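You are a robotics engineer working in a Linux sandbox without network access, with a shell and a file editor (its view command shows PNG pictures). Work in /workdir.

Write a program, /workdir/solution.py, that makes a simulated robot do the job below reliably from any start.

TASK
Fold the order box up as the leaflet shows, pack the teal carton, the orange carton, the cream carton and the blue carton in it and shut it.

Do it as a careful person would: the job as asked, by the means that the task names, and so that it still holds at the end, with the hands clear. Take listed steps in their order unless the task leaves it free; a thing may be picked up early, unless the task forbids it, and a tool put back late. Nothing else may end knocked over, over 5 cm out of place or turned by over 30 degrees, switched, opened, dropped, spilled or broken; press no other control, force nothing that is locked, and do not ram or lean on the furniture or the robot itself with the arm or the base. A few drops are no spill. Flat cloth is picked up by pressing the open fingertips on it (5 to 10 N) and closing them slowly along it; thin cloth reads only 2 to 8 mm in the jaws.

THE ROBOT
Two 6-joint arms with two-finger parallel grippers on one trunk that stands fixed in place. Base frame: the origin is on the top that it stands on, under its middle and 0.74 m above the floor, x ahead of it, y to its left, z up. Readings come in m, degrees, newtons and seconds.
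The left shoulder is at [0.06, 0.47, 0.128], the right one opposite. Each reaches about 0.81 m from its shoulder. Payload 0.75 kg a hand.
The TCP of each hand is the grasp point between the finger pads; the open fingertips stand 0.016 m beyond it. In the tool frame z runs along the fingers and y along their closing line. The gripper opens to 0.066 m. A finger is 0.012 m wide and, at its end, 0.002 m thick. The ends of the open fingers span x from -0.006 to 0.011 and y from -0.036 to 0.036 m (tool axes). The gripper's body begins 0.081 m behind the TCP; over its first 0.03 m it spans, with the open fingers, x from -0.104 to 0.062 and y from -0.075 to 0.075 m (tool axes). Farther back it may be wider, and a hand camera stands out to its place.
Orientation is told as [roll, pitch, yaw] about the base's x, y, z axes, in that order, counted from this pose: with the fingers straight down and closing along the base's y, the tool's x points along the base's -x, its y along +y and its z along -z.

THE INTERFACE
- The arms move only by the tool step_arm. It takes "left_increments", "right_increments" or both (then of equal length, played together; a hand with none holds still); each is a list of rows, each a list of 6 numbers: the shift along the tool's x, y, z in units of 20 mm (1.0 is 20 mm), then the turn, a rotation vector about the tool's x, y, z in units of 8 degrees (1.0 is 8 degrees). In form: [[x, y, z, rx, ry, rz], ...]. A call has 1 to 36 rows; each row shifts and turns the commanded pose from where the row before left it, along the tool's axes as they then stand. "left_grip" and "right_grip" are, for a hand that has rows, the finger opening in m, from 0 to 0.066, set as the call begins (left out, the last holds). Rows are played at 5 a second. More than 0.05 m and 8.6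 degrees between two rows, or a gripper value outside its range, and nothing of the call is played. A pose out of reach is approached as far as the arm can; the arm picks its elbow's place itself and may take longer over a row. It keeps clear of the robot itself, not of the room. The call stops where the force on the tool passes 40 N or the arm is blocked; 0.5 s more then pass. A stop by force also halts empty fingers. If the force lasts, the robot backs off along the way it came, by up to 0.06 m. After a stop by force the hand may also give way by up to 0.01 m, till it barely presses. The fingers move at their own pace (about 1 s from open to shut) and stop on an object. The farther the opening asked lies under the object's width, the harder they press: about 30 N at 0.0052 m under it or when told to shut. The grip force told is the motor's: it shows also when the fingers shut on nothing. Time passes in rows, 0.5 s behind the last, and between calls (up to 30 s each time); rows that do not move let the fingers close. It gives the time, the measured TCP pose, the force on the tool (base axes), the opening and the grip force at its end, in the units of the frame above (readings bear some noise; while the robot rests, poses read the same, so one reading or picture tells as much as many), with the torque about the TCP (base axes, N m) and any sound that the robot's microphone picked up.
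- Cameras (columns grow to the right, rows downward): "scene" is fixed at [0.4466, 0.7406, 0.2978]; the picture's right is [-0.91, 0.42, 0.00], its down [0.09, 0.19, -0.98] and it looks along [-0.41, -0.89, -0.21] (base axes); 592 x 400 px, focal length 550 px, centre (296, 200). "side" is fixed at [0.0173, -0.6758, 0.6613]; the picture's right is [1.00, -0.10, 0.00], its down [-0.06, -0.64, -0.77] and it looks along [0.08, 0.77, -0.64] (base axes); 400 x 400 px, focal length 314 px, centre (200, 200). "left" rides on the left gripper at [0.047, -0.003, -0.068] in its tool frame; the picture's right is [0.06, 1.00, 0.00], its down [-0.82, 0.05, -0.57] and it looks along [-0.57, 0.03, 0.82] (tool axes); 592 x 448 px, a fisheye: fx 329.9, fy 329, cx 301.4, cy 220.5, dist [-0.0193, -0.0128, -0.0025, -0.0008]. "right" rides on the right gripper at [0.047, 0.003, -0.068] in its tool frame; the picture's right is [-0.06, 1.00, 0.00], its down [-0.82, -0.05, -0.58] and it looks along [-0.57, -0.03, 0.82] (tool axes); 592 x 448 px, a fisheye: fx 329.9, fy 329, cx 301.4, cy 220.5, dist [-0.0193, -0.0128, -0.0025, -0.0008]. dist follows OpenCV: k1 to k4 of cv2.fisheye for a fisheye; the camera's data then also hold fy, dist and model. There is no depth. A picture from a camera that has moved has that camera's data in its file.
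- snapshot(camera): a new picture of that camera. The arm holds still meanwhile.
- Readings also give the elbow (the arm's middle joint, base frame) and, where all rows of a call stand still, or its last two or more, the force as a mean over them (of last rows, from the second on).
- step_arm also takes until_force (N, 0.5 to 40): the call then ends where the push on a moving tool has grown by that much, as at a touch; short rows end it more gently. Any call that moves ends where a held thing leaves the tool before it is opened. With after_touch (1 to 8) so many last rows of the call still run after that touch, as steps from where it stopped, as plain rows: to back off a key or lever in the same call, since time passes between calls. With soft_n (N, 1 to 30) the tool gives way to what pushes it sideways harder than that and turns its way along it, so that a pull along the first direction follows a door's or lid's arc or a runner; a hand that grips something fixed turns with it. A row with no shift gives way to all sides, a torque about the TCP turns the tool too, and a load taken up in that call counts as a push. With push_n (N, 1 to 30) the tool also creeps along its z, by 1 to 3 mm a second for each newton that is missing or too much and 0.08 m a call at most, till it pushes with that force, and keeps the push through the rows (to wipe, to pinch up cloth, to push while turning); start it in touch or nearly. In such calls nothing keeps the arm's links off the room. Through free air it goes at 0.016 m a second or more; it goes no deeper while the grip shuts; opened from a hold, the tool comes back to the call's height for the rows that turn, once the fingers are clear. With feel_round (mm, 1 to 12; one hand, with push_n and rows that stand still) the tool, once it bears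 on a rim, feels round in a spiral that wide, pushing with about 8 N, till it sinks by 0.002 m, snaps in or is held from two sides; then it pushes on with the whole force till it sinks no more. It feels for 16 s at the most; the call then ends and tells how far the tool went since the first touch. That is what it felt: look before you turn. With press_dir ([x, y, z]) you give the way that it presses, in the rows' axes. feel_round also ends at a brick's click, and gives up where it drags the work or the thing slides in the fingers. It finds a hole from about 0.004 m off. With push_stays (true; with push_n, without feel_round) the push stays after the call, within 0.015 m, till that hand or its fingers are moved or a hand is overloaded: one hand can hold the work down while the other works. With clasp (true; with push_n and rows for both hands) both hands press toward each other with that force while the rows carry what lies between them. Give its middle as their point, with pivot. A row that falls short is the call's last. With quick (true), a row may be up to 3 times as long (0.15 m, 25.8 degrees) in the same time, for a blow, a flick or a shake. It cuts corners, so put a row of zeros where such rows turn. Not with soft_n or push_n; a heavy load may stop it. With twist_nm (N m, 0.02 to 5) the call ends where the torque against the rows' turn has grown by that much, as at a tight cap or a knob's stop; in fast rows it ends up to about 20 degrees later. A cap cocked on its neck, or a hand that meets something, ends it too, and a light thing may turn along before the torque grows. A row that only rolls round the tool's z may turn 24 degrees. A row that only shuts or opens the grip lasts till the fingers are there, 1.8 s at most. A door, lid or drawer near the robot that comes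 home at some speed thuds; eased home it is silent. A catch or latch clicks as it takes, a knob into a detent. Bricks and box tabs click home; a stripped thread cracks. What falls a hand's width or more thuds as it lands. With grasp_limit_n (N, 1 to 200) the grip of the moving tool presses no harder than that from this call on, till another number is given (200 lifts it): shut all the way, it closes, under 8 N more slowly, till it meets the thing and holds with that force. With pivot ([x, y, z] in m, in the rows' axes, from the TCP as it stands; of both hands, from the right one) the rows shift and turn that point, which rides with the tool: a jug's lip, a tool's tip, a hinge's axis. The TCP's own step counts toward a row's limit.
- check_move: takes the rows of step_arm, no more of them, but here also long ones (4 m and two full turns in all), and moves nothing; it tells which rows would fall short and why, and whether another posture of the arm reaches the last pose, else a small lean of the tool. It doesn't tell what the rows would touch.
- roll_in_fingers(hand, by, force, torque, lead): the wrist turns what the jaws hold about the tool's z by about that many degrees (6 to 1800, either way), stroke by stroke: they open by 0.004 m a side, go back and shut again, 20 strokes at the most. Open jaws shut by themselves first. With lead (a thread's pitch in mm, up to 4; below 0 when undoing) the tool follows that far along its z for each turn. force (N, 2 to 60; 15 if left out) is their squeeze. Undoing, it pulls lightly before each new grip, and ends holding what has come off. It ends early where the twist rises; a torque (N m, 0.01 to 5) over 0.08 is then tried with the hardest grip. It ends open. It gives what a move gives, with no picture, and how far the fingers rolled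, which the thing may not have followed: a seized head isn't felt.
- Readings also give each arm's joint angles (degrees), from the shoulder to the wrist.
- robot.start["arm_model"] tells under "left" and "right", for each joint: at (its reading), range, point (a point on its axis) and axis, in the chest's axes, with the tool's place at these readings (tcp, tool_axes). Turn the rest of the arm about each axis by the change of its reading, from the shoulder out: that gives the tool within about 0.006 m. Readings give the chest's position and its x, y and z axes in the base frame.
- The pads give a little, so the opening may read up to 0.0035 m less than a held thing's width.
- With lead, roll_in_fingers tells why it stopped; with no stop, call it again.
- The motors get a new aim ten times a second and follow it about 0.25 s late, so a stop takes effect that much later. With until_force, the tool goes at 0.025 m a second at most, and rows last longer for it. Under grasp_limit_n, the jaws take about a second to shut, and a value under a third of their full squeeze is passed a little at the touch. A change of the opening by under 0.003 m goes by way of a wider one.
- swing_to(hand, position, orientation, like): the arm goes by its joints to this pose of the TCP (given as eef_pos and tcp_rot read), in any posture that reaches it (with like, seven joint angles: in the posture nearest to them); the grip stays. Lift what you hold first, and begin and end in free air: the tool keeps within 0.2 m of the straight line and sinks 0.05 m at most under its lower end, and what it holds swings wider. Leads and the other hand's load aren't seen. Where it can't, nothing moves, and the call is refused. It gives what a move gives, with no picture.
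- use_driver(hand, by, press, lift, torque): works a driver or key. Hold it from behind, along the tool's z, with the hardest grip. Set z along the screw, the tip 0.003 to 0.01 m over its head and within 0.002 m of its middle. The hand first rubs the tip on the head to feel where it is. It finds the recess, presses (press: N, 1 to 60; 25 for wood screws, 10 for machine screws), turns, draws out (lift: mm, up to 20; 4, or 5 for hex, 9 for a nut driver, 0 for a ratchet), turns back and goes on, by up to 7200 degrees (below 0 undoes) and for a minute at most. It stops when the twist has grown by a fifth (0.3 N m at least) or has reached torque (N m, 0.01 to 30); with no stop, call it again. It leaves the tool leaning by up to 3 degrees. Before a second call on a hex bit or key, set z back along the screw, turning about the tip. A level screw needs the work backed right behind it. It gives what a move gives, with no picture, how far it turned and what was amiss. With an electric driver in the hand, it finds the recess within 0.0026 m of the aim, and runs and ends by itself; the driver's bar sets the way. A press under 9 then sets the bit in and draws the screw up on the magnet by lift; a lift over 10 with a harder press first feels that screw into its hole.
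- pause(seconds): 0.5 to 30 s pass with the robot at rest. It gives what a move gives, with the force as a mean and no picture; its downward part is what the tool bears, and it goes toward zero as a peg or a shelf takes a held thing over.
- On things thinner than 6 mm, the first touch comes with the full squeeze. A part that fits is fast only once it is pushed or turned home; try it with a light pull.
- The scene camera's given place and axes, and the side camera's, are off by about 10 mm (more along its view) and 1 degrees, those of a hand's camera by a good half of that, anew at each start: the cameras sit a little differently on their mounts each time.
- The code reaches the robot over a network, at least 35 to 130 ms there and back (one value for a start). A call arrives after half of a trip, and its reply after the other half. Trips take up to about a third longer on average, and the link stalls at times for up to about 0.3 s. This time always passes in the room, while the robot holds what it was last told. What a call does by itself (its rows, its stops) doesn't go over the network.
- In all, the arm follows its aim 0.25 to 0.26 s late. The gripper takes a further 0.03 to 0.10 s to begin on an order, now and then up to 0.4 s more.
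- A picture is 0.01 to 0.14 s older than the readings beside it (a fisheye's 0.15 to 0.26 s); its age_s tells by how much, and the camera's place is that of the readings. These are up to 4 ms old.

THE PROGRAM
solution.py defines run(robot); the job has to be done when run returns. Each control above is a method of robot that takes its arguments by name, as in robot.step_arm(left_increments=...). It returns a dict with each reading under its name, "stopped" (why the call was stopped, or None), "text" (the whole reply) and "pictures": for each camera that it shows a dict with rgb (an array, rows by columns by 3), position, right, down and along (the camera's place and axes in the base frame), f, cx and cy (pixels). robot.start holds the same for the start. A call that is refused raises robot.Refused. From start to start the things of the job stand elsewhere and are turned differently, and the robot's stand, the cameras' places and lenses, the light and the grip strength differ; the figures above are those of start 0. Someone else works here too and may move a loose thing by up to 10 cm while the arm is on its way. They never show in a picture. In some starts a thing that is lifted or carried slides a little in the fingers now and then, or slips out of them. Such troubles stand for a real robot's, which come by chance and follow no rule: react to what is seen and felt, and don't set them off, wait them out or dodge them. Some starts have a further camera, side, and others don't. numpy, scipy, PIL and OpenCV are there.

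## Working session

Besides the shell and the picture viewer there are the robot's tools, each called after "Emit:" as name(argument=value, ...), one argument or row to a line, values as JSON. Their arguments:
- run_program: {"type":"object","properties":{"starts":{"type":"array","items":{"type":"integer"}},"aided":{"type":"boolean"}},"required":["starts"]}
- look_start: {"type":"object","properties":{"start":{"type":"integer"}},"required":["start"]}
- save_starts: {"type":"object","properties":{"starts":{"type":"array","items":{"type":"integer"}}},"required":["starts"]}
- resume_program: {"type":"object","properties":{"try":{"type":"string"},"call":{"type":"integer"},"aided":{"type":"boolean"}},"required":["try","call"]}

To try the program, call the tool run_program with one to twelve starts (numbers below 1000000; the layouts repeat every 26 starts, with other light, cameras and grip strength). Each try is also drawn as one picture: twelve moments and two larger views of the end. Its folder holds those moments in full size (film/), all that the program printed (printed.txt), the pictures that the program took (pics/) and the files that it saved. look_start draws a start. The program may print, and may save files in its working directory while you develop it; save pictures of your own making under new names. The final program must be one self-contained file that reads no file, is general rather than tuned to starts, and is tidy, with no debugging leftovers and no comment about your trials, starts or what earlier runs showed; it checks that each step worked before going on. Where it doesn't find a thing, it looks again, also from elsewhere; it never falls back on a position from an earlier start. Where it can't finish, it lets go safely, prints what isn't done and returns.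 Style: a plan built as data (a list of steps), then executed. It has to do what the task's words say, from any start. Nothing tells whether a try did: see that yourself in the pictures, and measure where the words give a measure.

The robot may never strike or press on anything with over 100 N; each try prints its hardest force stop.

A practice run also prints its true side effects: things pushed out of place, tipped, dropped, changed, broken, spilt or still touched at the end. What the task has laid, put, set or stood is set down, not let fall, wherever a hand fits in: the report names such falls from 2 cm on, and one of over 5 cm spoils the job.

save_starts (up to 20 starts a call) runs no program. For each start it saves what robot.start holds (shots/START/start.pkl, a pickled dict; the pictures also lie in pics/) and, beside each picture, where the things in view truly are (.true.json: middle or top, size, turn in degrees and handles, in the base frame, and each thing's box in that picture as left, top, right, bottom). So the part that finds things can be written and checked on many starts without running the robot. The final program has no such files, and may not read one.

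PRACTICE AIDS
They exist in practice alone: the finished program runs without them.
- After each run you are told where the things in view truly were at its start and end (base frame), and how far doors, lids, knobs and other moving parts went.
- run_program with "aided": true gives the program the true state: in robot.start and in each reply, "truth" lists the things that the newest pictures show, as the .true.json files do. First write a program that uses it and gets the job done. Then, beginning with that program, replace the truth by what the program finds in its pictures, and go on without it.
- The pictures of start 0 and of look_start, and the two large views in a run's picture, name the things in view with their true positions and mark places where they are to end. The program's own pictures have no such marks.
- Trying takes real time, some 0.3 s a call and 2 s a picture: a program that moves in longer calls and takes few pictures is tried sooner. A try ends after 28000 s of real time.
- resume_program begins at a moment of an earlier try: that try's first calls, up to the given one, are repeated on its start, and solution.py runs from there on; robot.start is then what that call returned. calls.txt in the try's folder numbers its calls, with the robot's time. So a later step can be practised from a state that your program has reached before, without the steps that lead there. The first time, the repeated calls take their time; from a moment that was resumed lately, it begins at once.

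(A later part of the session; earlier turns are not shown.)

View /workdir/tmp/scene0.png

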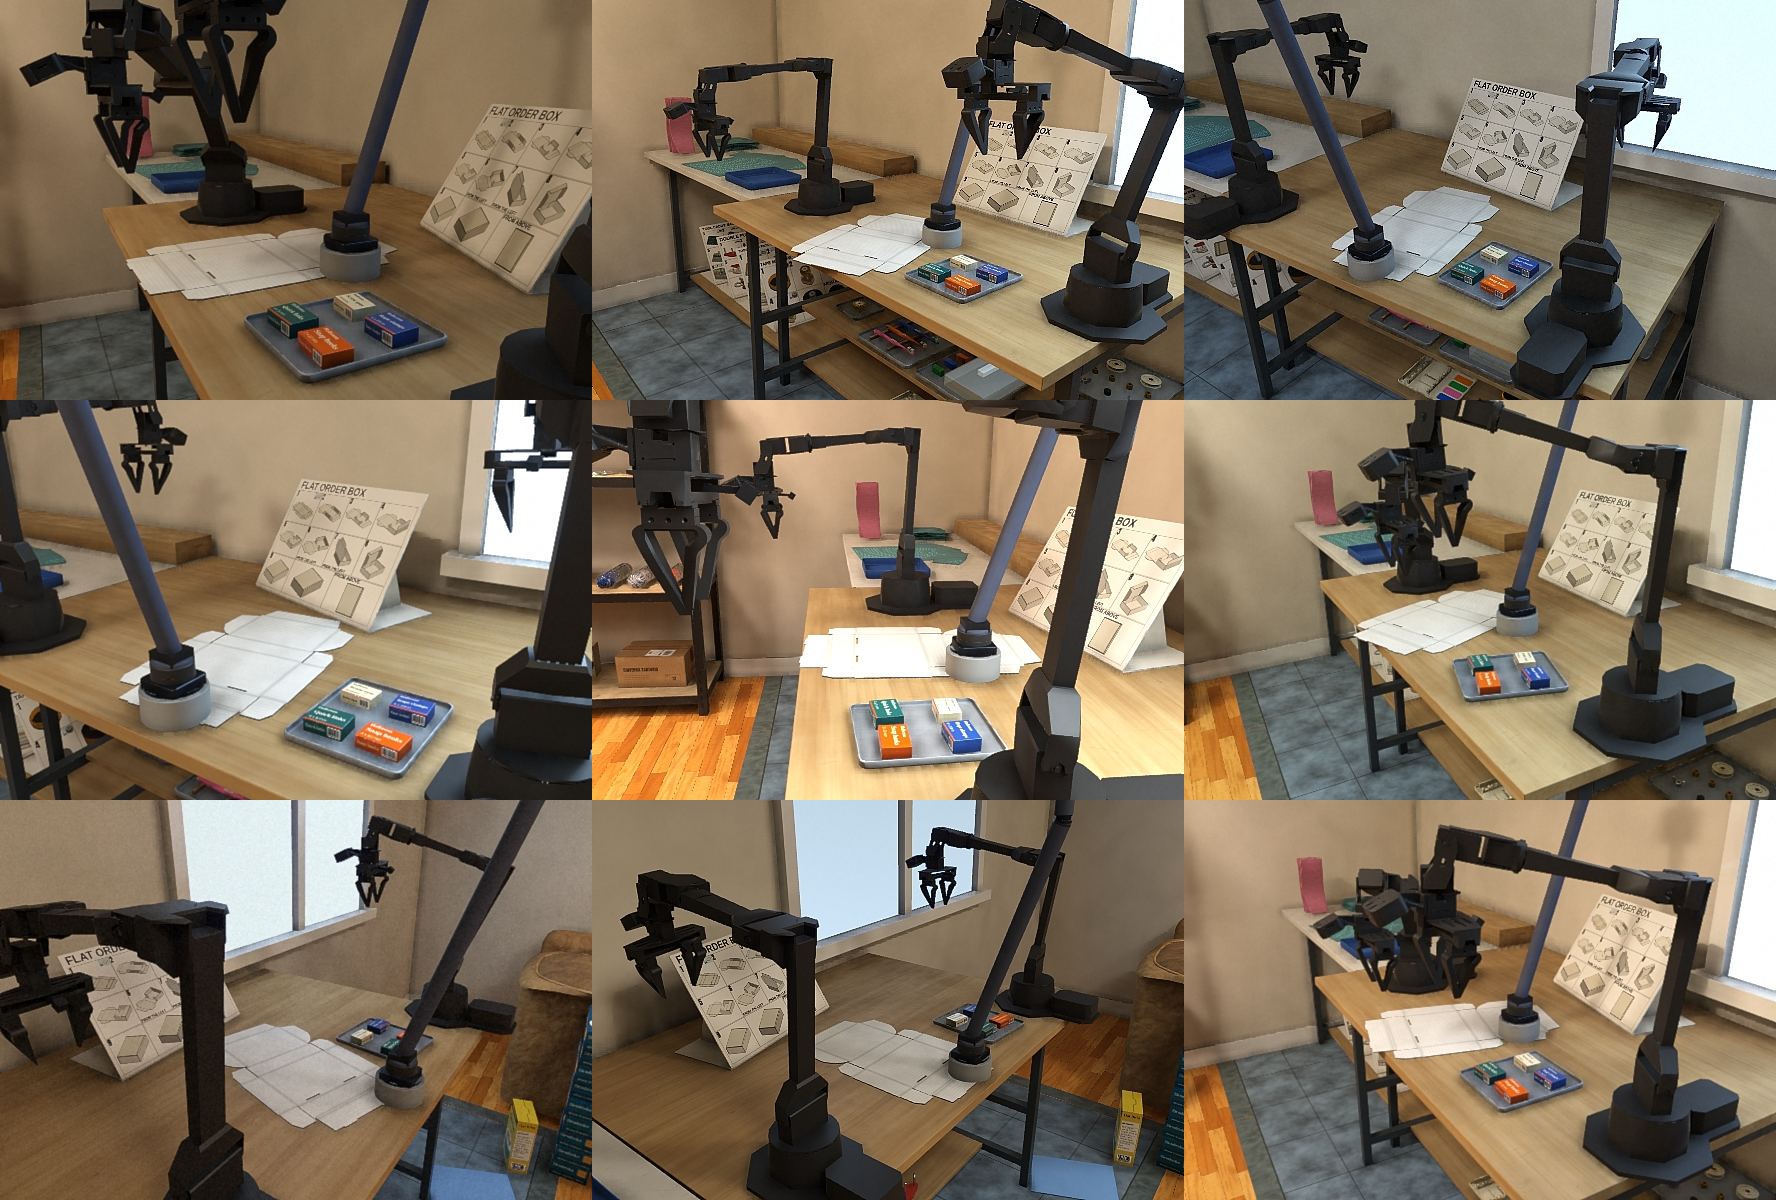

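```bash
cd /workdir; python3 -c "
import pickle, cv2, numpy as np, json
ims=[]
for s in range(28):
    d=pickle.load(open(f'shots/{s}/start.pkl','rb'))
    p=d['pictures']
    ims.append(p['side']['rgb'][:,:,::-1])
    print(s,p['side']['position'],p['side']['along'],p['side']['f'])
g=ims[:12]
cv2.imwrite(f'tmp/side0.png', np.vstack([np.hstack(g[i:i+4]) for i in (0,4,8)]))
d=pickle.load(open(f'shots/3/start.pkl','rb'))
im=d['pictures']['scene']['rgb'][:,:,::-1]
cv2.imwrite('tmp/a.png', cv2.resize(im[60:250,240:450],None,fx=6,fy=6,interpolation=cv2.INTER_CUBIC))
d=pickle.load(open(f'shots/13/start.pkl','rb'))
im=d['pictures']['scene']['rgb'][:,:,::-1]
cv2.imwrite('tmp/b.png', cv2.resize(im,None,fx=3,fy=3,interpolation=cv2.INTER_CUBIC))
"

```

```text
0 [ 0.0173 -0.6758  0.6613] [ 0.0758  0.7651 -0.6395] 313.5
1 [0.4297 0.402  0.9656] [-0.2832 -0.4292 -0.8577] 357.5
2 [-0.0328  0.5312  0.9478] [ 0.247  -0.5511 -0.797 ] 432.8
3 [-0.6054 -0.4268  1.0405] [ 0.6582  0.2775 -0.6999] 549.5
4 [ 0.6727 -0.4767  0.8231] [-0.5339  0.4671 -0.7048] 339.0
5 [0.4709 0.7063 1.1204] [-0.2753 -0.5664 -0.7768] 549.5
6 [-0.0114 -0.5617  0.8465] [ 0.1918  0.5809 -0.791 ] 393.5
7 [-0.2082 -0.5415  0.8326] [ 0.3747  0.553  -0.7442] 385.7
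8 [ 0.0454 -0.7481  0.6223] [ 0.0082  0.8149 -0.5795] 310.2
9 [-0.751   1.559   1.1931] [ 0.4163 -0.7605 -0.4983] 549.5
10 [-0.2053 -0.5422  0.8578] [ 0.4185  0.5063 -0.754 ] 409.0
11 [-0.3965  0.9339  1.3741] [ 0.3482 -0.5959 -0.7237] 549.5
12 [ 0.2599 -0.6222  0.9322] [-0.1969  0.6031 -0.773 ] 359.5
13 [-0.0076 -0.7261  0.6658] [ 0.0794  0.7814 -0.619 ] 308.9
14 [-0.7304  1.0593  1.1637] [ 0.5435 -0.6095 -0.5771] 549.5
15 [-0.2717  0.757   1.144 ] [ 0.3643 -0.5875 -0.7226] 427.7
16 [ 0.442  -1.3841  1.2338] [-0.2122  0.754  -0.6216] 549.5
17 [0.5175 0.8366 1.1704] [-0.2854 -0.6031 -0.7448] 549.5
18 [-0.4931 -0.3516  1.1893] [ 0.5305  0.2895 -0.7967] 519.4
19 [-1.1261 -1.2677  1.4521] [ 0.5817  0.5711 -0.5793] 549.5
20 [ 0.3535 -0.5883  0.9319] [-0.2965  0.5373 -0.7895] 350.4
21 [-0.3027 -0.7636  0.671 ] [ 0.4787  0.685  -0.5492] 317.8
22 [-0.8035  1.0402  1.1277] [ 0.5818 -0.6038 -0.5449] 535.8
23 [ 0.4832 -0.7918  0.9226] [-0.3133  0.6756 -0.6674] 480.6
24 [-0.0802  0.6035  0.8857] [ 0.3112 -0.605  -0.7329] 329.4
25 [0.7768 0.443  1.2029] [-0.4904 -0.3775 -0.7855] 549.5
26 [ 0.0949 -0.6256  0.7269] [-0.018   0.71   -0.7039] 318.2
27 [0.2795 0.6167 0.8756] [-0.2    -0.6187 -0.7597] 389.9
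```

View /workdir/tmp/side0.png

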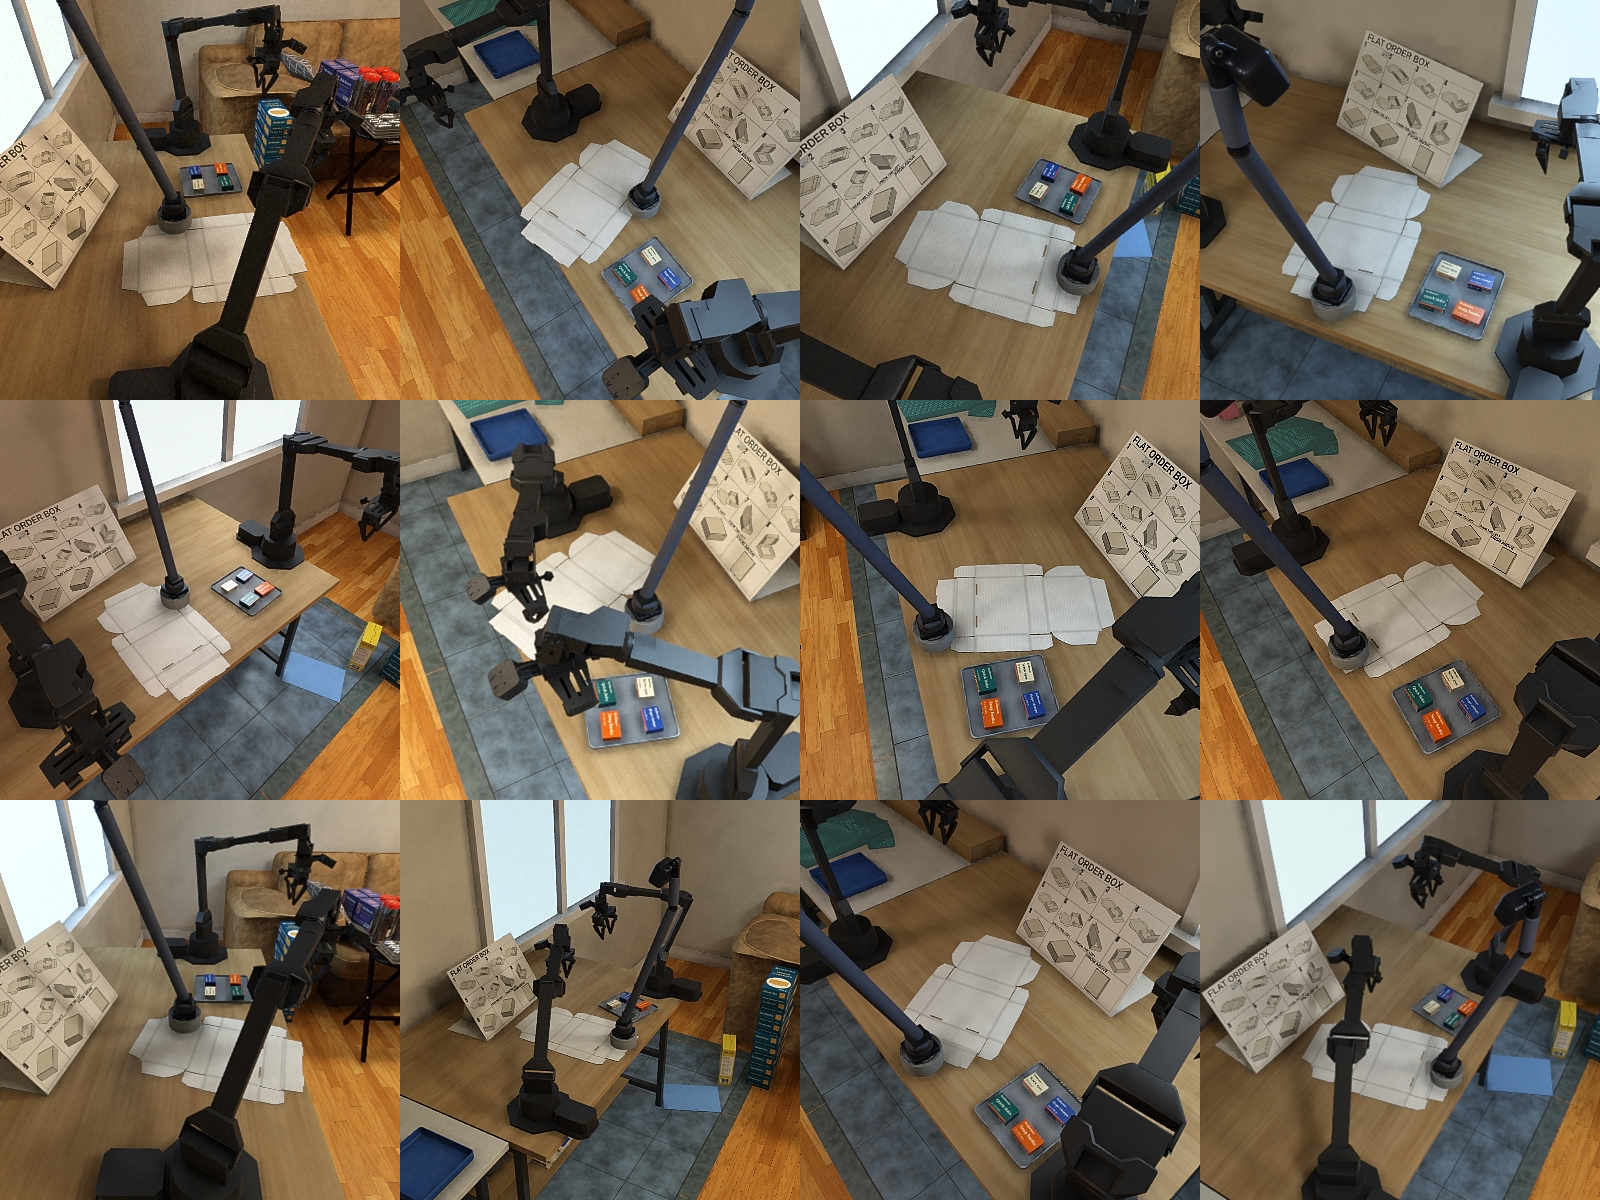

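View /workdir/tmp/a.png

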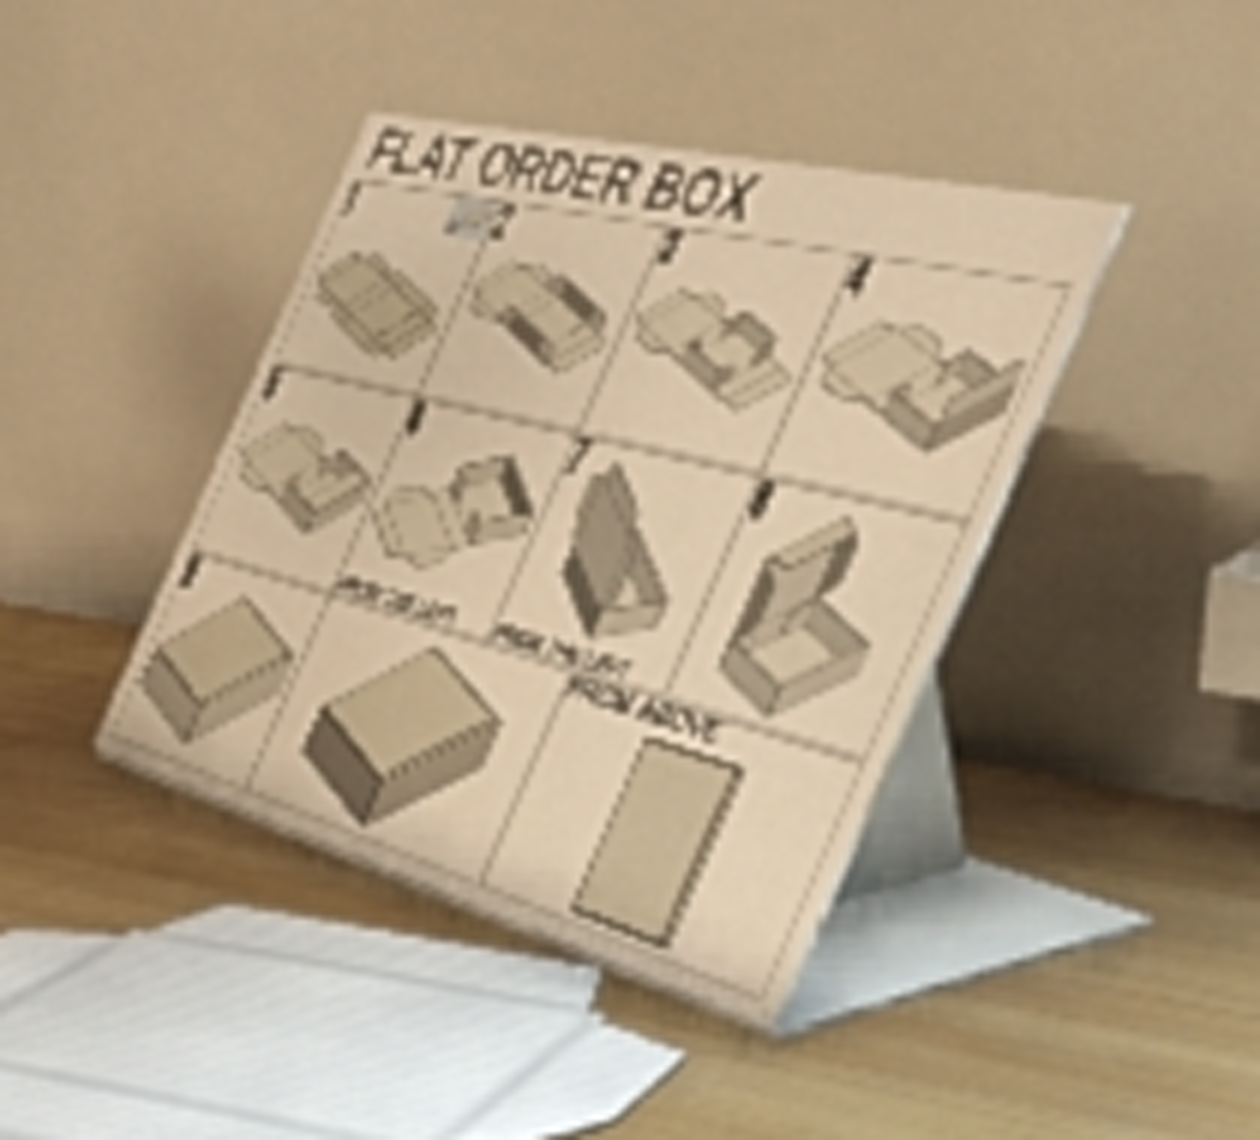

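View /workdir/tmp/b.png

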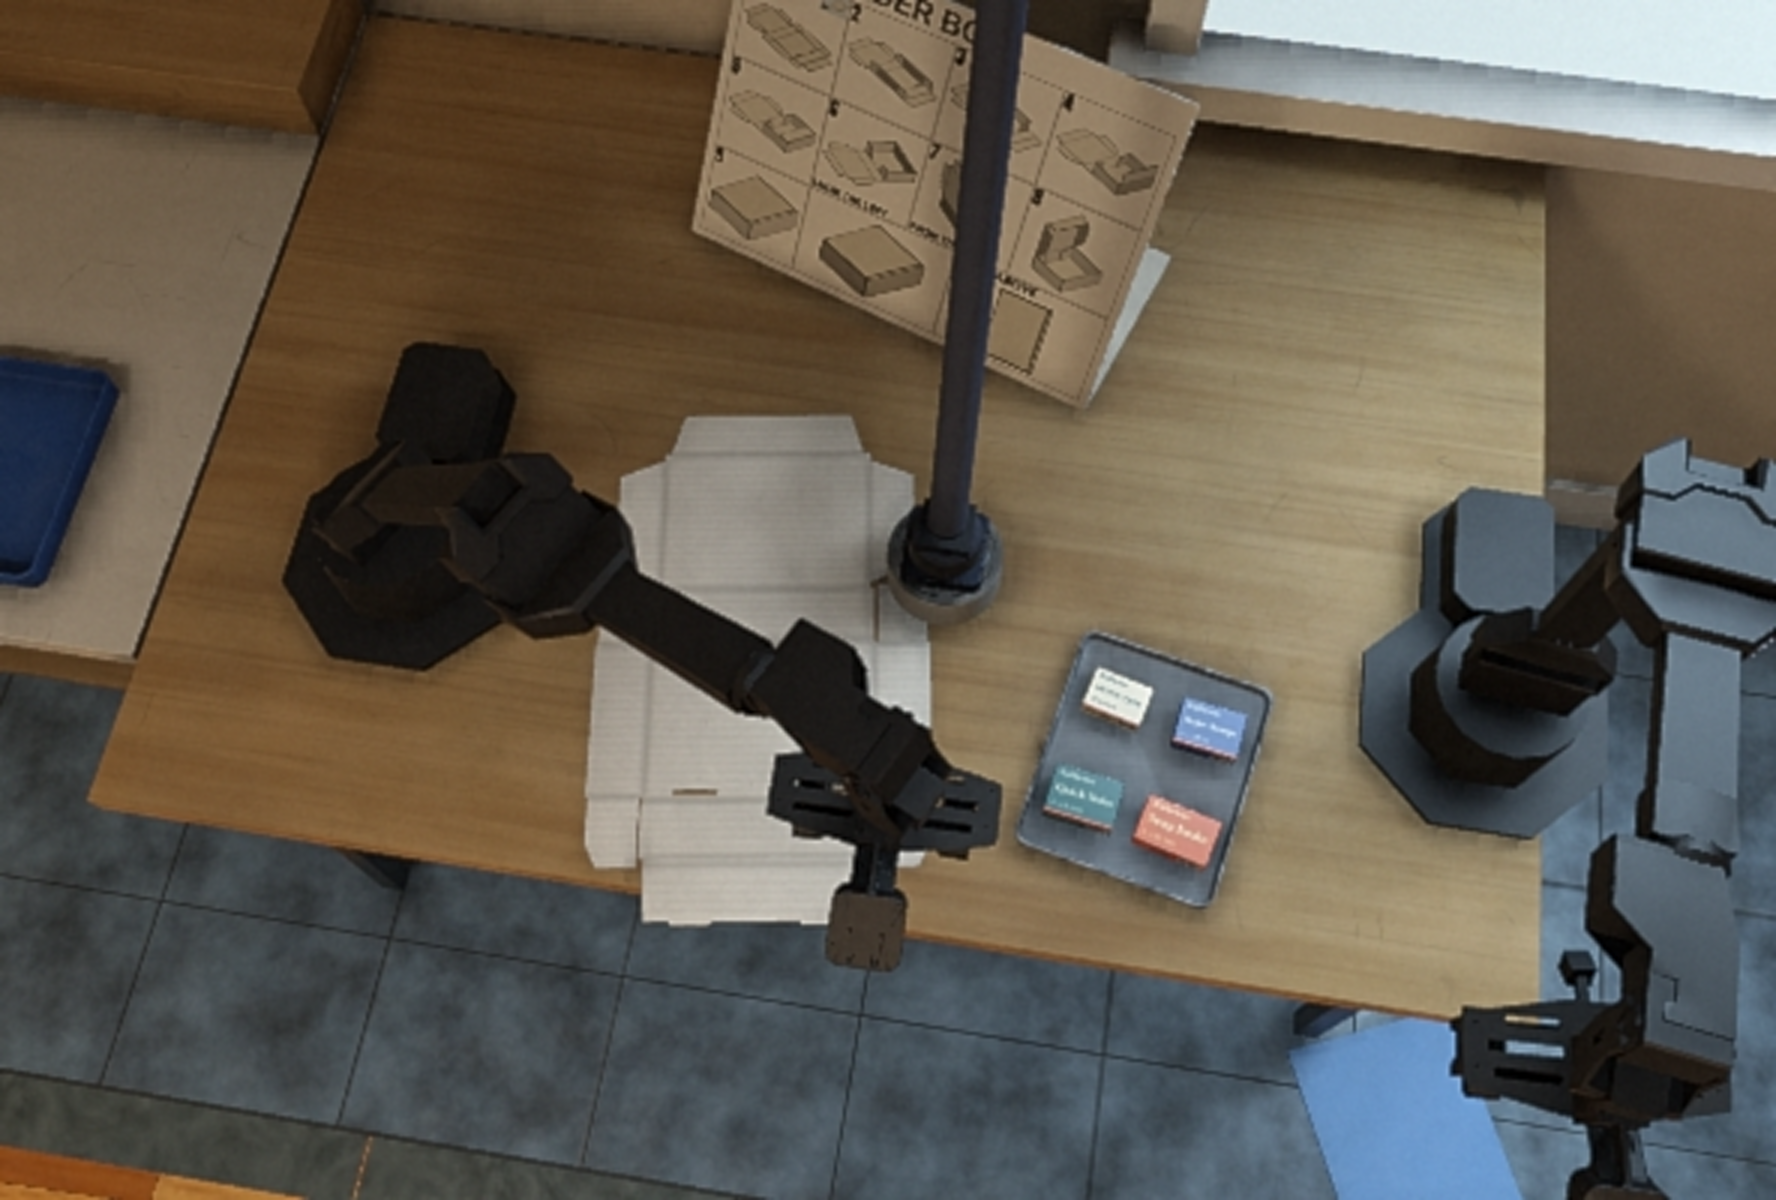

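```bash
cd /workdir; cat > tmp/geo.py <<'E'
import json,glob,numpy as np
from collections import defaultdict
R=defaultdict(list)
for s in range(28):
    T={}
    for f in glob.glob(f'shots/{s}/pics/*.true.json'):
        for t in json.load(open(f))['things']: T[t['name']]=t
    b=T['order box']; c=np.array(b['centre']); a=np.radians(b['yaw'])
    # better yaw from pivots
    M=np.array([[np.cos(a),np.sin(a),0],[-np.sin(a),np.cos(a),0],[0,0,1]])
    c[2]=0
    for n,t in T.items():
        if n.startswith('order box') and n!='order box':
            for k in ('centre','pivot','top'):
                if k in t: R[n,k].append(M@(np.array(t[k])-c))
            if 'handles' in t: R[n,'h'].append(M@(np.array(t['handles'][0])-c))
            if 'axis' in t: R[n,'axis'].append(M@np.array(t['axis']))
            if 'shut_open' in t: R[n,'so'].append(np.array(t['shut_open']+[t['now']]))
    if s in(2,13): print(sorted(T))
for k in sorted(R): print(k,len(R[k]),np.round(np.mean(R[k],0),4),np.round(np.std(R[k],0),4))
E
python3 tmp/geo.py
```

```text
['blue carton', 'cream carton', 'orange carton', 'order box', 'order box inside', 'order box left back ear', 'order box left lid wing', 'order box right back ear', 'order box right lid wing', 'picking tray', 'teal carton']
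['blue carton', 'cream carton', 'orange carton', 'order box', 'order box back wall', 'order box front wall', 'order box inner wall', 'order box inside', 'order box left front ear', 'order box left side', 'order box right back ear', 'order box right front ear', 'order box right side', 'order box wall top', 'picking tray', 'teal carton']
('order box back wall', 'axis') 12 [1.0003 0.0021 0.    ] [0.0023 0.0044 0.    ]
('order box back wall', 'centre') 12 [0.0001 0.0958 0.002 ] [0.0005 0.0004 0.    ]
('order box back wall', 'pivot') 12 [-0.0002  0.0714  0.002 ] [0.0005 0.0004 0.    ]
('order box back wall', 'so') 12 [90.  0.  0.] [0. 0. 0.]
('order box front wall', 'axis') 11 [-1.0003 -0.0017  0.    ] [0.0023 0.0042 0.    ]
('order box front wall', 'centre') 11 [ 0.0003 -0.0959  0.002 ] [0.0005 0.0004 0.    ]
('order box front wall', 'pivot') 11 [ 0.0002 -0.0718  0.002 ] [0.0004 0.0004 0.    ]
('order box front wall', 'so') 11 [90.  0.  0.] [0. 0. 0.]
('order box inner wall', 'axis') 13 [-1.0003 -0.0018  0.    ] [0.0022 0.0049 0.    ]
('order box inner wall', 'centre') 13 [ 0.0005 -0.1501  0.002 ] [0.0006 0.0002 0.    ]
('order box inner wall', 'h') 13 [ 0.0005 -0.166   0.002 ] [0.0007 0.0003 0.    ]
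('order box inner wall', 'pivot') 13 [ 0.0002 -0.1266  0.002 ] [0.0006 0.0004 0.    ]
('order box inner wall', 'so') 13 [90.  0.  0.] [0. 0. 0.]
('order box inside', 'top') 28 [0.0001 0.0017 0.003 ] [0.0004 0.0005 0.    ]
('order box leaflet', 'centre') 5 [-0.0956  0.4044  0.133 ] [0.119  0.0752 0.    ]
('order box left back ear', 'axis') 16 [0.9998 0.     0.    ] [0.003  0.0063 0.    ]
('order box left back ear', 'centre') 16 [-0.1205  0.0953  0.002 ] [0.0005 0.0006 0.    ]
('order box left back ear', 'h') 16 [-0.1108  0.1156  0.002 ] [0.0005 0.0006 0.    ]
('order box left back ear', 'pivot') 16 [-0.1213  0.0682  0.002 ] [0.0005 0.0007 0.    ]
('order box left back ear', 'so') 16 [90.  0.  0.] [0. 0. 0.]
('order box left front ear', 'axis') 19 [-0.9999 -0.0011  0.    ] [0.0024 0.0054 0.    ]
('order box left front ear', 'centre') 19 [-0.1202 -0.0975  0.002 ] [0.0005 0.0005 0.    ]
('order box left front ear', 'h') 19 [-0.1105 -0.1204  0.002 ] [0.0006 0.0005 0.    ]
('order box left front ear', 'pivot') 19 [-0.1209 -0.0684  0.002 ] [0.0004 0.0005 0.    ]
('order box left front ear', 'so') 19 [90.  0.  0.] [0. 0. 0.]
('order box left lid wing', 'axis') 12 [6.000e-04 9.999e-01 0.000e+00] [0.0065 0.0032 0.    ]
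('order box left lid wing', 'centre') 12 [-0.1101  0.1892  0.002 ] [0.001  0.0006 0.    ]
('order box left lid wing', 'h') 12 [-0.1239  0.2004  0.002 ] [0.0012 0.0006 0.    ]
('order box left lid wing', 'pivot') 12 [-0.0918  0.1864  0.002 ] [0.0011 0.0005 0.    ]
('order box left lid wing', 'so') 12 [90.  0.  0.] [0. 0. 0.]
('order box left side', 'axis') 22 [-4.000e-04  9.999e-01  0.000e+00] [0.0055 0.0023 0.    ]
('order box left side', 'centre') 22 [-0.1205 -0.0002  0.002 ] [0.0003 0.0007 0.    ]
('order box left side', 'pivot') 22 [-0.0963 -0.      0.002 ] [0.0004 0.0005 0.    ]
('order box left side', 'so') 22 [90.  0.  0.] [0. 0. 0.]
('order box lid', 'axis') 6 [1.0006 0.0016 0.    ] [0.0034 0.0064 0.    ]
('order box lid', 'centre') 6 [-0.0002  0.1864  0.002 ] [0.0011 0.0004 0.    ]
('order box lid', 'pivot') 6 [-0.0003  0.1196  0.002 ] [0.0008 0.0004 0.    ]
('order box lid', 'so') 6 [90.  0.  0.] [0. 0. 0.]
('order box lid flap', 'axis') 5 [1.0018 0.0014 0.    ] [0.0023 0.007  0.    ]
('order box lid flap', 'centre') 5 [-0.0005  0.2726  0.002 ] [0.0015 0.0004 0.    ]
('order box lid flap', 'h') 5 [-0.0003  0.2847  0.002 ] [0.0016 0.0004 0.    ]
('order box lid flap', 'pivot') 5 [-0.0005  0.2527  0.002 ] [0.0015 0.0004 0.    ]
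('order box lid flap', 'so') 5 [90.  0.  0.] [0. 0. 0.]
('order box right back ear', 'axis') 15 [1.0002 0.0015 0.    ] [0.0024 0.0047 0.    ]
('order box right back ear', 'centre') 15 [0.1204 0.0955 0.002 ] [0.0004 0.0006 0.    ]
('order box right back ear', 'h') 15 [0.1162 0.1159 0.002 ] [0.0005 0.0005 0.    ]
('order box right back ear', 'pivot') 15 [0.1213 0.0684 0.002 ] [0.0005 0.0006 0.    ]
('order box right back ear', 'so') 15 [90.  0.  0.] [0. 0. 0.]
('order box right front ear', 'axis') 10 [-1.0007e+00 -7.0000e-04  0.0000e+00] [0.0017 0.0049 0.    ]
('order box right front ear', 'centre') 10 [ 0.121  -0.0974  0.002 ] [0.0005 0.0007 0.    ]
('order box right front ear', 'h') 10 [ 0.1166 -0.1201  0.002 ] [0.0007 0.0007 0.    ]
('order box right front ear', 'pivot') 10 [ 0.1214 -0.0681  0.002 ] [0.0004 0.0006 0.    ]
('order box right front ear', 'so') 10 [90.  0.  0.] [0. 0. 0.]
('order box right lid wing', 'axis') 9 [-0.0028 -0.9993  0.    ] [0.0061 0.0022 0.    ]
('order box right lid wing', 'centre') 9 [0.1104 0.1892 0.002 ] [0.001  0.0007 0.    ]
('order box right lid wing', 'h') 9 [0.1244 0.2001 0.002 ] [0.0011 0.0007 0.    ]
('order box right lid wing', 'pivot') 9 [0.0924 0.1863 0.002 ] [0.001  0.0007 0.    ]
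('order box right lid wing', 'so') 9 [90.  0.  0.] [0. 0. 0.]
('order box right side', 'axis') 13 [ 0.0017 -1.0005  0.    ] [0.0046 0.0022 0.    ]
('order box right side', 'centre') 13 [0.1208 0.0004 0.002 ] [0.0004 0.0006 0.    ]
('order box right side', 'pivot') 13 [0.0965 0.0003 0.002 ] [0.0005 0.0004 0.    ]
('order box right side', 'so') 13 [90.  0.  0.] [0. 0. 0.]
('order box wall top', 'axis') 12 [-1.0003 -0.0011  0.    ] [0.0022 0.0044 0.    ]
('order box wall top', 'centre') 12 [ 0.0004 -0.1234  0.002 ] [0.0007 0.0004 0.    ]
('order box wall top', 'pivot') 12 [ 0.0004 -0.1197  0.002 ] [0.0005 0.0004 0.    ]
('order box wall top', 'so') 12 [90.  0.  0.] [0. 0. 0.]
```

Emit:
look_start(
  start=2,
)

```text
t: 0.0
left_eef_pos: [0.3959, 0.4709, 0.246]
left_tcp_rot: [0.0, 1.1, -0.1]
left_wrist_force: [0.9, -0.2, -0.1]
left_moment: [-0.05, 0.02, 0.0]
left_grip_width: 0.0659
left_grasp_force: 0.2
left_joint angles: [-0.2, -3.8, 0.0, 91.0, 0.0, 93.8, -0.4]
left_elbow: [0.0999, 0.4699, 0.4311]
right_eef_pos: [0.4061, -0.425, 0.2532]
right_tcp_rot: [-0.1, 1.2, 0.0]
right_wrist_force: [0.0, -0.3, 0.0]
right_moment: [-0.01, 0.0, -0.02]
right_grip_width: 0.0659
right_grasp_force: 0.1
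right_joint angles: [7.4, -1.0, 0.0, 86.5, 0.0, 95.8, 7.4]
right_elbow: [0.114, -0.4631, 0.4291]
chest position: [-0.0001, 0.0, 0.1281]
chest axes: [[1.0, -0.0004, 0.0], [0.0004, 1.0, 0.0], [0.0, 0.0, 1.0]]
pictures: runs/003_start2/pics/000_scene.png, runs/003_start2/pics/000_right.png, runs/003_start2/pics/000_left.png, runs/003_start2/pics/000_side.png
```

View /workdir/runs/003_start2/pics/000_side.png

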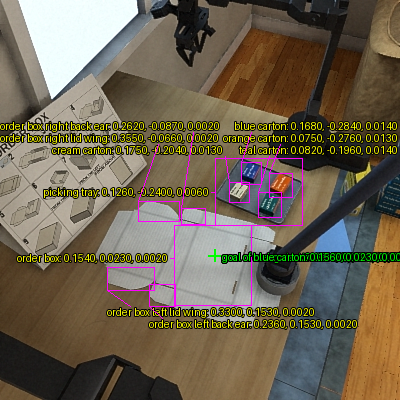

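```bash
cd /workdir; ls -R runs | head -30; python3 - <<'E'
import json,glob,numpy as np
for s in range(28):
    for f in glob.glob(f'shots/{s}/pics/*.true.json'):
        for t in json.load(open(f))['things']:
            if 'leaflet' in t['name']: print(s,t)
E
```

```text
runs:
003_start2

runs/003_start2:
pics

runs/003_start2/pics:
000_left.json
000_left.png
000_right.json
000_right.png
000_scene.json
000_scene.png
000_side.json
000_side.png
7 {'name': 'order box leaflet', 'centre': [0.588, 0.142, 0.133], 'size': [0.42, 0.193, 0.265], 'yaw': -80.0, 'tilt': 0, 'foot_top_z': [0.0, 0.265], 'box': [219, 38, 377, 188]}
7 {'name': 'order box leaflet', 'centre': [0.588, 0.142, 0.133], 'size': [0.42, 0.193, 0.265], 'yaw': -80.0, 'tilt': 0, 'foot_top_z': [0.0, 0.265], 'box': [77, 134, 237, 270]}
7 {'name': 'order box leaflet', 'centre': [0.588, 0.142, 0.133], 'size': [0.42, 0.193, 0.265], 'yaw': -80.0, 'tilt': 0, 'foot_top_z': [0.0, 0.265], 'box': [494, 109, 651, 422]}
7 {'name': 'order box leaflet', 'centre': [0.588, 0.142, 0.133], 'size': [0.42, 0.193, 0.265], 'yaw': -80.0, 'tilt': 0, 'foot_top_z': [0.0, 0.265], 'box': [-32, 104, 231, 417]}
9 {'name': 'order box leaflet', 'centre': [0.564, 0.041, 0.133], 'size': [0.42, 0.193, 0.265], 'yaw': -87.0, 'tilt': 0, 'foot_top_z': [0.0, 0.265], 'box': [46, 132, 137, 242]}
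9 {'name': 'order box leaflet', 'centre': [0.564, 0.041, 0.133], 'size': [0.42, 0.193, 0.265], 'yaw': -87.0, 'tilt': 0, 'foot_top_z': [0.0, 0.265], 'box': [511, 128, 592, 339]}
9 {'name': 'order box leaflet', 'centre': [0.564, 0.041, 0.133], 'size': [0.42, 0.193, 0.265], 'yaw': -87.0, 'tilt': 0, 'foot_top_z': [0.0, 0.265], 'box': [401, 232, 633, 491]}
9 {'name': 'order box leaflet', 'centre': [0.564, 0.041, 0.133], 'size': [0.42, 0.193, 0.265], 'yaw': -87.0, 'tilt': 0, 'foot_top_z': [0.0, 0.265], 'box': [93, 245, 546, 508]}
15 {'name': 'order box leaflet', 'centre': [0.58, 0.132, 0.133], 'size': [0.42, 0.193, 0.265], 'yaw': -82.0, 'tilt': 0, 'foot_top_z': [0.0, 0.265], 'box': [8, 125, 138, 262]}
15 {'name': 'order box leaflet', 'centre': [0.58, 0.132, 0.133], 'size': [0.42, 0.193, 0.265], 'yaw': -82.0, 'tilt': 0, 'foot_top_z': [0.0, 0.265], 'box': [71, 130, 244, 267]}
15 {'name': 'order box leaflet', 'centre': [0.58, 0.132, 0.133], 'size': [0.42, 0.193, 0.265], 'yaw': -82.0, 'tilt': 0, 'foot_top_z': [0.0, 0.265], 'box': [479, 170, 655, 409]}
15 {'name': 'order box leaflet', 'centre': [0.58, 0.132, 0.133], 'size': [0.42, 0.193, 0.265], 'yaw': -82.0, 'tilt': 0, 'foot_top_z': [0.0, 0.265], 'box': [-52, 155, 234, 531]}
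18 {'name': 'order box leaflet', 'centre': [0.606, 0.111, 0.133], 'size': [0.42, 0.193, 0.265], 'yaw': -107.0, 'tilt': 0, 'foot_top_z': [0.0, 0.265], 'box': [169, 25, 312, 183]}
18 {'name': 'order box leaflet', 'centre': [0.606, 0.111, 0.133], 'size': [0.42, 0.193, 0.265], 'yaw': -107.0, 'tilt': 0, 'foot_top_z': [0.0, 0.265], 'box': [386, 62, 561, 230]}
18 {'name': 'order box leaflet', 'centre': [0.606, 0.111, 0.133], 'size': [0.42, 0.193, 0.265], 'yaw': -107.0, 'tilt': 0, 'foot_top_z': [0.0, 0.265], 'box': [417, 225, 636, 436]}
18 {'name': 'order box leaflet', 'centre': [0.606, 0.111, 0.133], 'size': [0.42, 0.193, 0.265], 'yaw': -107.0, 'tilt': 0, 'foot_top_z': [0.0, 0.265], 'box': [113, 174, 545, 474]}
22 {'name': 'order box leaflet', 'centre': [0.564, 0.126, 0.133], 'size': [0.42, 0.193, 0.265], 'yaw': -77.0, 'tilt': 0, 'foot_top_z': [0.0, 0.265], 'box': [43, 121, 158, 252]}
22 {'name': 'order box leaflet', 'centre': [0.564, 0.126, 0.133], 'size': [0.42, 0.193, 0.265], 'yaw': -77.0, 'tilt': 0, 'foot_top_z': [0.0, 0.265], 'box': [0, 107, 198, 260]}
22 {'name': 'order box leaflet', 'centre': [0.564, 0.126, 0.133], 'size': [0.42, 0.193, 0.265], 'yaw': -77.0, 'tilt': 0, 'foot_top_z': [0.0, 0.265], 'box': [534, 117, 651, 351]}
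22 {'name': 'order box leaflet', 'centre': [0.564, 0.126, 0.133], 'size': [0.42, 0.193, 0.265], 'yaw': -77.0, 'tilt': 0, 'foot_top_z': [0.0, 0.265], 'box': [-49, 107, 204, 417]}
```

```bash
cd /workdir
cat > solution.py <<'E'
import numpy as np, os, sys, cv2, time
from scipy.spatial.transform import Rotation as Ro
R0=np.diag([-1.,1,-1])
def rot(rpy): return Ro.from_euler('xyz',rpy,degrees=True).as_matrix()@R0
def rpy(R): return Ro.from_matrix(R@R0).as_euler('xyz',degrees=True)
def rows(p0,Ra,p1,Rb,step=.03,ang=7):
    rv=Ro.from_matrix(Ra.T@Rb).as_rotvec()
    n=int(max(1,np.ceil(np.linalg.norm(p1-p0)/step),np.ceil(np.degrees(np.linalg.norm(rv))/ang)))
    out=[];R=Ra
    for i in range(n):
        out.append(list(R.T@(p1-p0)/n/.02)+list(np.degrees(rv)/n/8)); R=R@Ro.from_rotvec(rv/n).as_matrix()
    return out
def run(robot):
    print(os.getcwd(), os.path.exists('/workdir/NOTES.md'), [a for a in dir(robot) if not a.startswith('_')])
    r=robot.start
    print([t['name'] for t in r.get('truth',[])] if isinstance(r.get('truth'),list) else r.get('truth'))
    cmd={h:(np.array(r[h+'_eef_pos']),rot(r[h+'_tcp_rot'])) for h in('left','right')}
    def go(h,p,e,grip=None,**k):
        p=np.array(p,float);R=rot(e)
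        rr=rows(*cmd[h],p,R)
        kw={h+'_increments':rr}
        if grip is not None: kw[h+'_grip']=grip
        t=time.time()
        r=robot.step_arm(**kw,**k); cmd[h]=(p,R)
        print(h,p,e,'->',r[h+'_eef_pos'],r[h+'_tcp_rot'],r[h+'_wrist_force'],r['stopped'],r['t'],list(r['pictures']),round(time.time()-t,2))
        return r
    r=go('left',[.3,.25,.25],[0,0,0]); print(r['text']); print(list(r))
    r=go('left',[.3,.12,.22],[0,0,0]); r=robot.snapshot(camera='left'); print(r['text'])
    r=go('left',[.32,.12,.22],[0,-35,0]); robot.snapshot(camera='left')
    r=go('left',[.3,.1,.22],[0,35,0]); robot.snapshot(camera='left')
    r=go('left',[.2,.1,.15],[0,0,-90]); robot.snapshot(camera='left')
    r=go('left',[.15,.1,.1],[0,0,-150]); robot.snapshot(camera='left')
    r=go('left',[.05,.15,.05],[0,0,-90],grip=0); robot.snapshot(camera='left');robot.snapshot(camera='scene');robot.snapshot(camera='side')
    for k in range(3):
        r=robot.step_arm(left_increments=[[0]*6]); print(r['left_eef_pos'],r['left_tcp_rot'])
    print(robot.check_move(left_increments=[[-10,0,0,0,0,0]])['text'])
    print(r.get('truth'))
E
```

```text
(no output)
```

Emit:
run_program(
  starts=[2],
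  aided=true,
)

```text
start 2: the program ran to its end; ended at 20 s after 19 calls; force stops 0; side effects: none; picture: runs/004_start2/film.png
truly, at the start (base frame, m): order box middle [0.154, 0.023, 0.002], turned -84.0 degrees; teal carton middle [0.082, -0.196, 0.014], turned -92.0 degrees; order box inside top [0.156, 0.023, 0.003], turned -84.0 degrees; orange carton middle [0.075, -0.276, 0.013], turned -98.0 degrees; cream carton middle [0.175, -0.204, 0.013], turned -98.0 degrees; blue carton middle [0.168, -0.284, 0.014], turned -92.0 degrees; order box left lid wing middle [0.33, 0.153, 0.002], turned to 0.0 degrees (shut 90.0, open 0.0); picking tray middle [0.126, -0.24, 0.006], turned -95.0 degrees; order box left back ear middle [0.236, 0.153, 0.002], turned to 0.0 degrees (shut 90.0, open 0.0); order box right lid wing middle [0.355, -0.066, 0.002], turned to 0.0 degrees (shut 90.0, open 0.0); order box right back ear middle [0.262, -0.087, 0.002], turned to 0.0 degrees (shut 90.0, open 0.0)
truly, at the end (base frame, m): order box middle [0.154, 0.023, 0.002], turned -84.0 degrees; teal carton middle [0.082, -0.196, 0.014], turned -92.0 degrees; order box inside top [0.156, 0.023, 0.003], turned -84.0 degrees; orange carton middle [0.075, -0.276, 0.013], turned -98.0 degrees; cream carton middle [0.175, -0.204, 0.013], turned -98.0 degrees; blue carton middle [0.168, -0.284, 0.014], turned -92.0 degrees; order box left front ear middle [0.044, 0.132, 0.002], turned to -0.0 degrees (shut 90.0, open 0.0); order box left side middle [0.141, 0.143, 0.002], turned to 0.0 degrees (shut 90.0, open 0.0); order box front wall middle [0.059, 0.012, 0.002], turned to -0.0 degrees (shut 90.0, open 0.0); order box wall top middle [0.032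, 0.009, 0.002], turned to -0.0 degrees (shut 90.0, open 0.0); order box inner wall middle [0.005, 0.006, 0.002], turned to 0.0 degrees (shut 90.0, open 0.0); order box left back ear middle [0.236, 0.153, 0.002], turned to 0.0 degrees (shut 90.0, open 0.0); order box back wall middle [0.25, 0.033, 0.002], turned to -0.0 degrees (shut 90.0, open 0.0); order box right front ear middle [0.071, -0.108, 0.002], turned to -0.0 degrees (shut 90.0, open 0.0); order box right side middle [0.168, -0.097, 0.002], turned to 0.0 degrees (shut 90.0, open 0.0); order box left lid wing middle [0.33, 0.153, 0.002], turned to 0.0 degrees (shut 90.0, open 0.0)
truly, parts that move: order box left lid wing turns from 90 (shut) to 0 (open) degrees: 0 at the start, 0 to 0 on the way, 0 at the end; order box left back ear turns from 90 (shut) to 0 (open) degrees: 0 at the start, 0 to 0 on the way, 0 at the end; order box right lid wing turns from 90 (shut) to 0 (open) degrees: 0 at the start, 0 to 0 on the way, 0 at the end; order box right back ear turns from 90 (shut) to 0 (open) degrees: 0 at the start, 0 to 0 on the way, 0 at the end; order box left side turns from 90 (shut) to 0 (open) degrees: 0 at the start, 0 to 0 on the way, 0 at the end; order box lid turns from 90 (shut) to 0 (open) degrees: 0 at the start, 0 to 0 on the way, 0 at the end; order box back wall turns from 90 (shut) to 0 (open) degrees: -0 at the start, -0 to -0 on the way, -0 at the end; order box lid flap turns from 90 (shut) to 0 (open) degrees: 0 at the start, 0 to 0 on the way, 0 at the end
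03], 'size': [0.166, 0.106], 'yaw': -84.0}, {'name': 'orange carton', 'centre': [0.075, -0.276, 0.013], 'size': [0.062, 0.04, 0.018], 'yaw': -98.0, 'tilt': 0, 'foot_top_z': [0.004, 0.022]}, {'name': 'cream carton', 'centre': [0.175, -0.204, 0.013], 'size': [0.05, 0.036, 0.018], 'yaw': -98.0, 'tilt': 0, 'foot_top_z': [0.004, 0.022]}, {'name': 'blue carton', 'centre': [0.168, -0.284, 0.014], 'size': [0.054, 0.04, 0.02], 'yaw': -92.0, 'tilt': 0, 'foot_top_z': [0.004, 0.024]}, {'name': 'order box left front ear', 'centre': [0.044, 0.132, 0.002], 'handles': [[0.023, 0.12, 0.002]], 'moves': 'turns', 'axis': [-0.11, 0.99, 0.0], 'pivot': [0.073, 0.136, 0.002], 'now': -0.0, 'shut_open': [90.0, 0.0]}, {'name': 'order box left side', 'centre': [0.141, 0.143, 0.002], 'moves': 'turns', 'axis': [0.99, 0.11, 0.0], 'pivot': [0.144, 0.118, 0.002], 'now': 0.0, 'shut_open': [90.0, 0.0]}, {'name': 'order box front wall', 'centre': [0.059, 0.012, 0.002], 'moves': 'turns', 'axis': [-0.11, 0.99, 0.0], 'pivot': [0.083, 0.015, 0.002], 'now': -0.0, 'shut_open': [90.0, 0.0]}, {'name': 'order box wall top', 'centre': [0.032, 0.009, 0.002], 'moves': 'turns', 'axis': [-0.11, 0.99, 0.0], 'pivot': [0.036, 0.009, 0.002], 'now': -0.0, 'shut_open': [90.0, 0.0]}, {'name': 'order box inner wall', 'centre': [0.005, 0.006, 0.002], 'handles': [[-0.01, 0.004, 0.002]], 'moves': 'turns', 'axis': [-0.11, 0.99, 0.0], 'pivot': [0.029, 0.009, 0.002], 'now': 0.0, 'shut_open': [90.0, 0.0]}, {'name': 'order box left back ear', 'centre': [0.236, 0.153, 0.002], 'handles': [[0.257, 0.145, 0.002]], 'moves': 'turns', 'axis': [0.11, -0.99, 0.0], 'pivot': [0.209, 0.151, 0.002], 'now': 0.0, 'shut_open': [90.0, 0.0]}, {'name': 'order box back wall', 'centre': [0.25, 0.033, 0.002], 'moves': 'turns', 'axis': [0.11, -0.99, 0.0], 'pivot':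 [0.226, 0.03, 0.002], 'now': -0.0, 'shut_open': [90.0, 0.0]}, {'name': 'order box right front ear', 'centre': [0.071, -0.108, 0.002], 'handles': [[0.048, -0.106, 0.002]], 'moves': 'turns', 'axis': [-0.11, 0.99, 0.0], 'pivot': [0.1, -0.105, 0.002], 'now': -0.0, 'shut_open': [90.0, 0.0]}, {'name': 'order box right side', 'centre': [0.168, -0.097, 0.002], 'moves': 'turns', 'axis': [-0.99, -0.11, 0.0], 'pivot': [0.165, -0.073, 0.002], 'now': 0.0, 'shut_open': [90.0, 0.0]}, {'name': 'order box left lid wing', 'centre': [0.33, 0.153, 0.002], 'handles': [[0.34, 0.168, 0.002]], 'moves': 'turns', 'axis': [0.99, 0.11, 0.0], 'pivot': [0.33, 0.134, 0.002], 'now': 0.0, 'shut_open': [90.0, 0.0]}]
```

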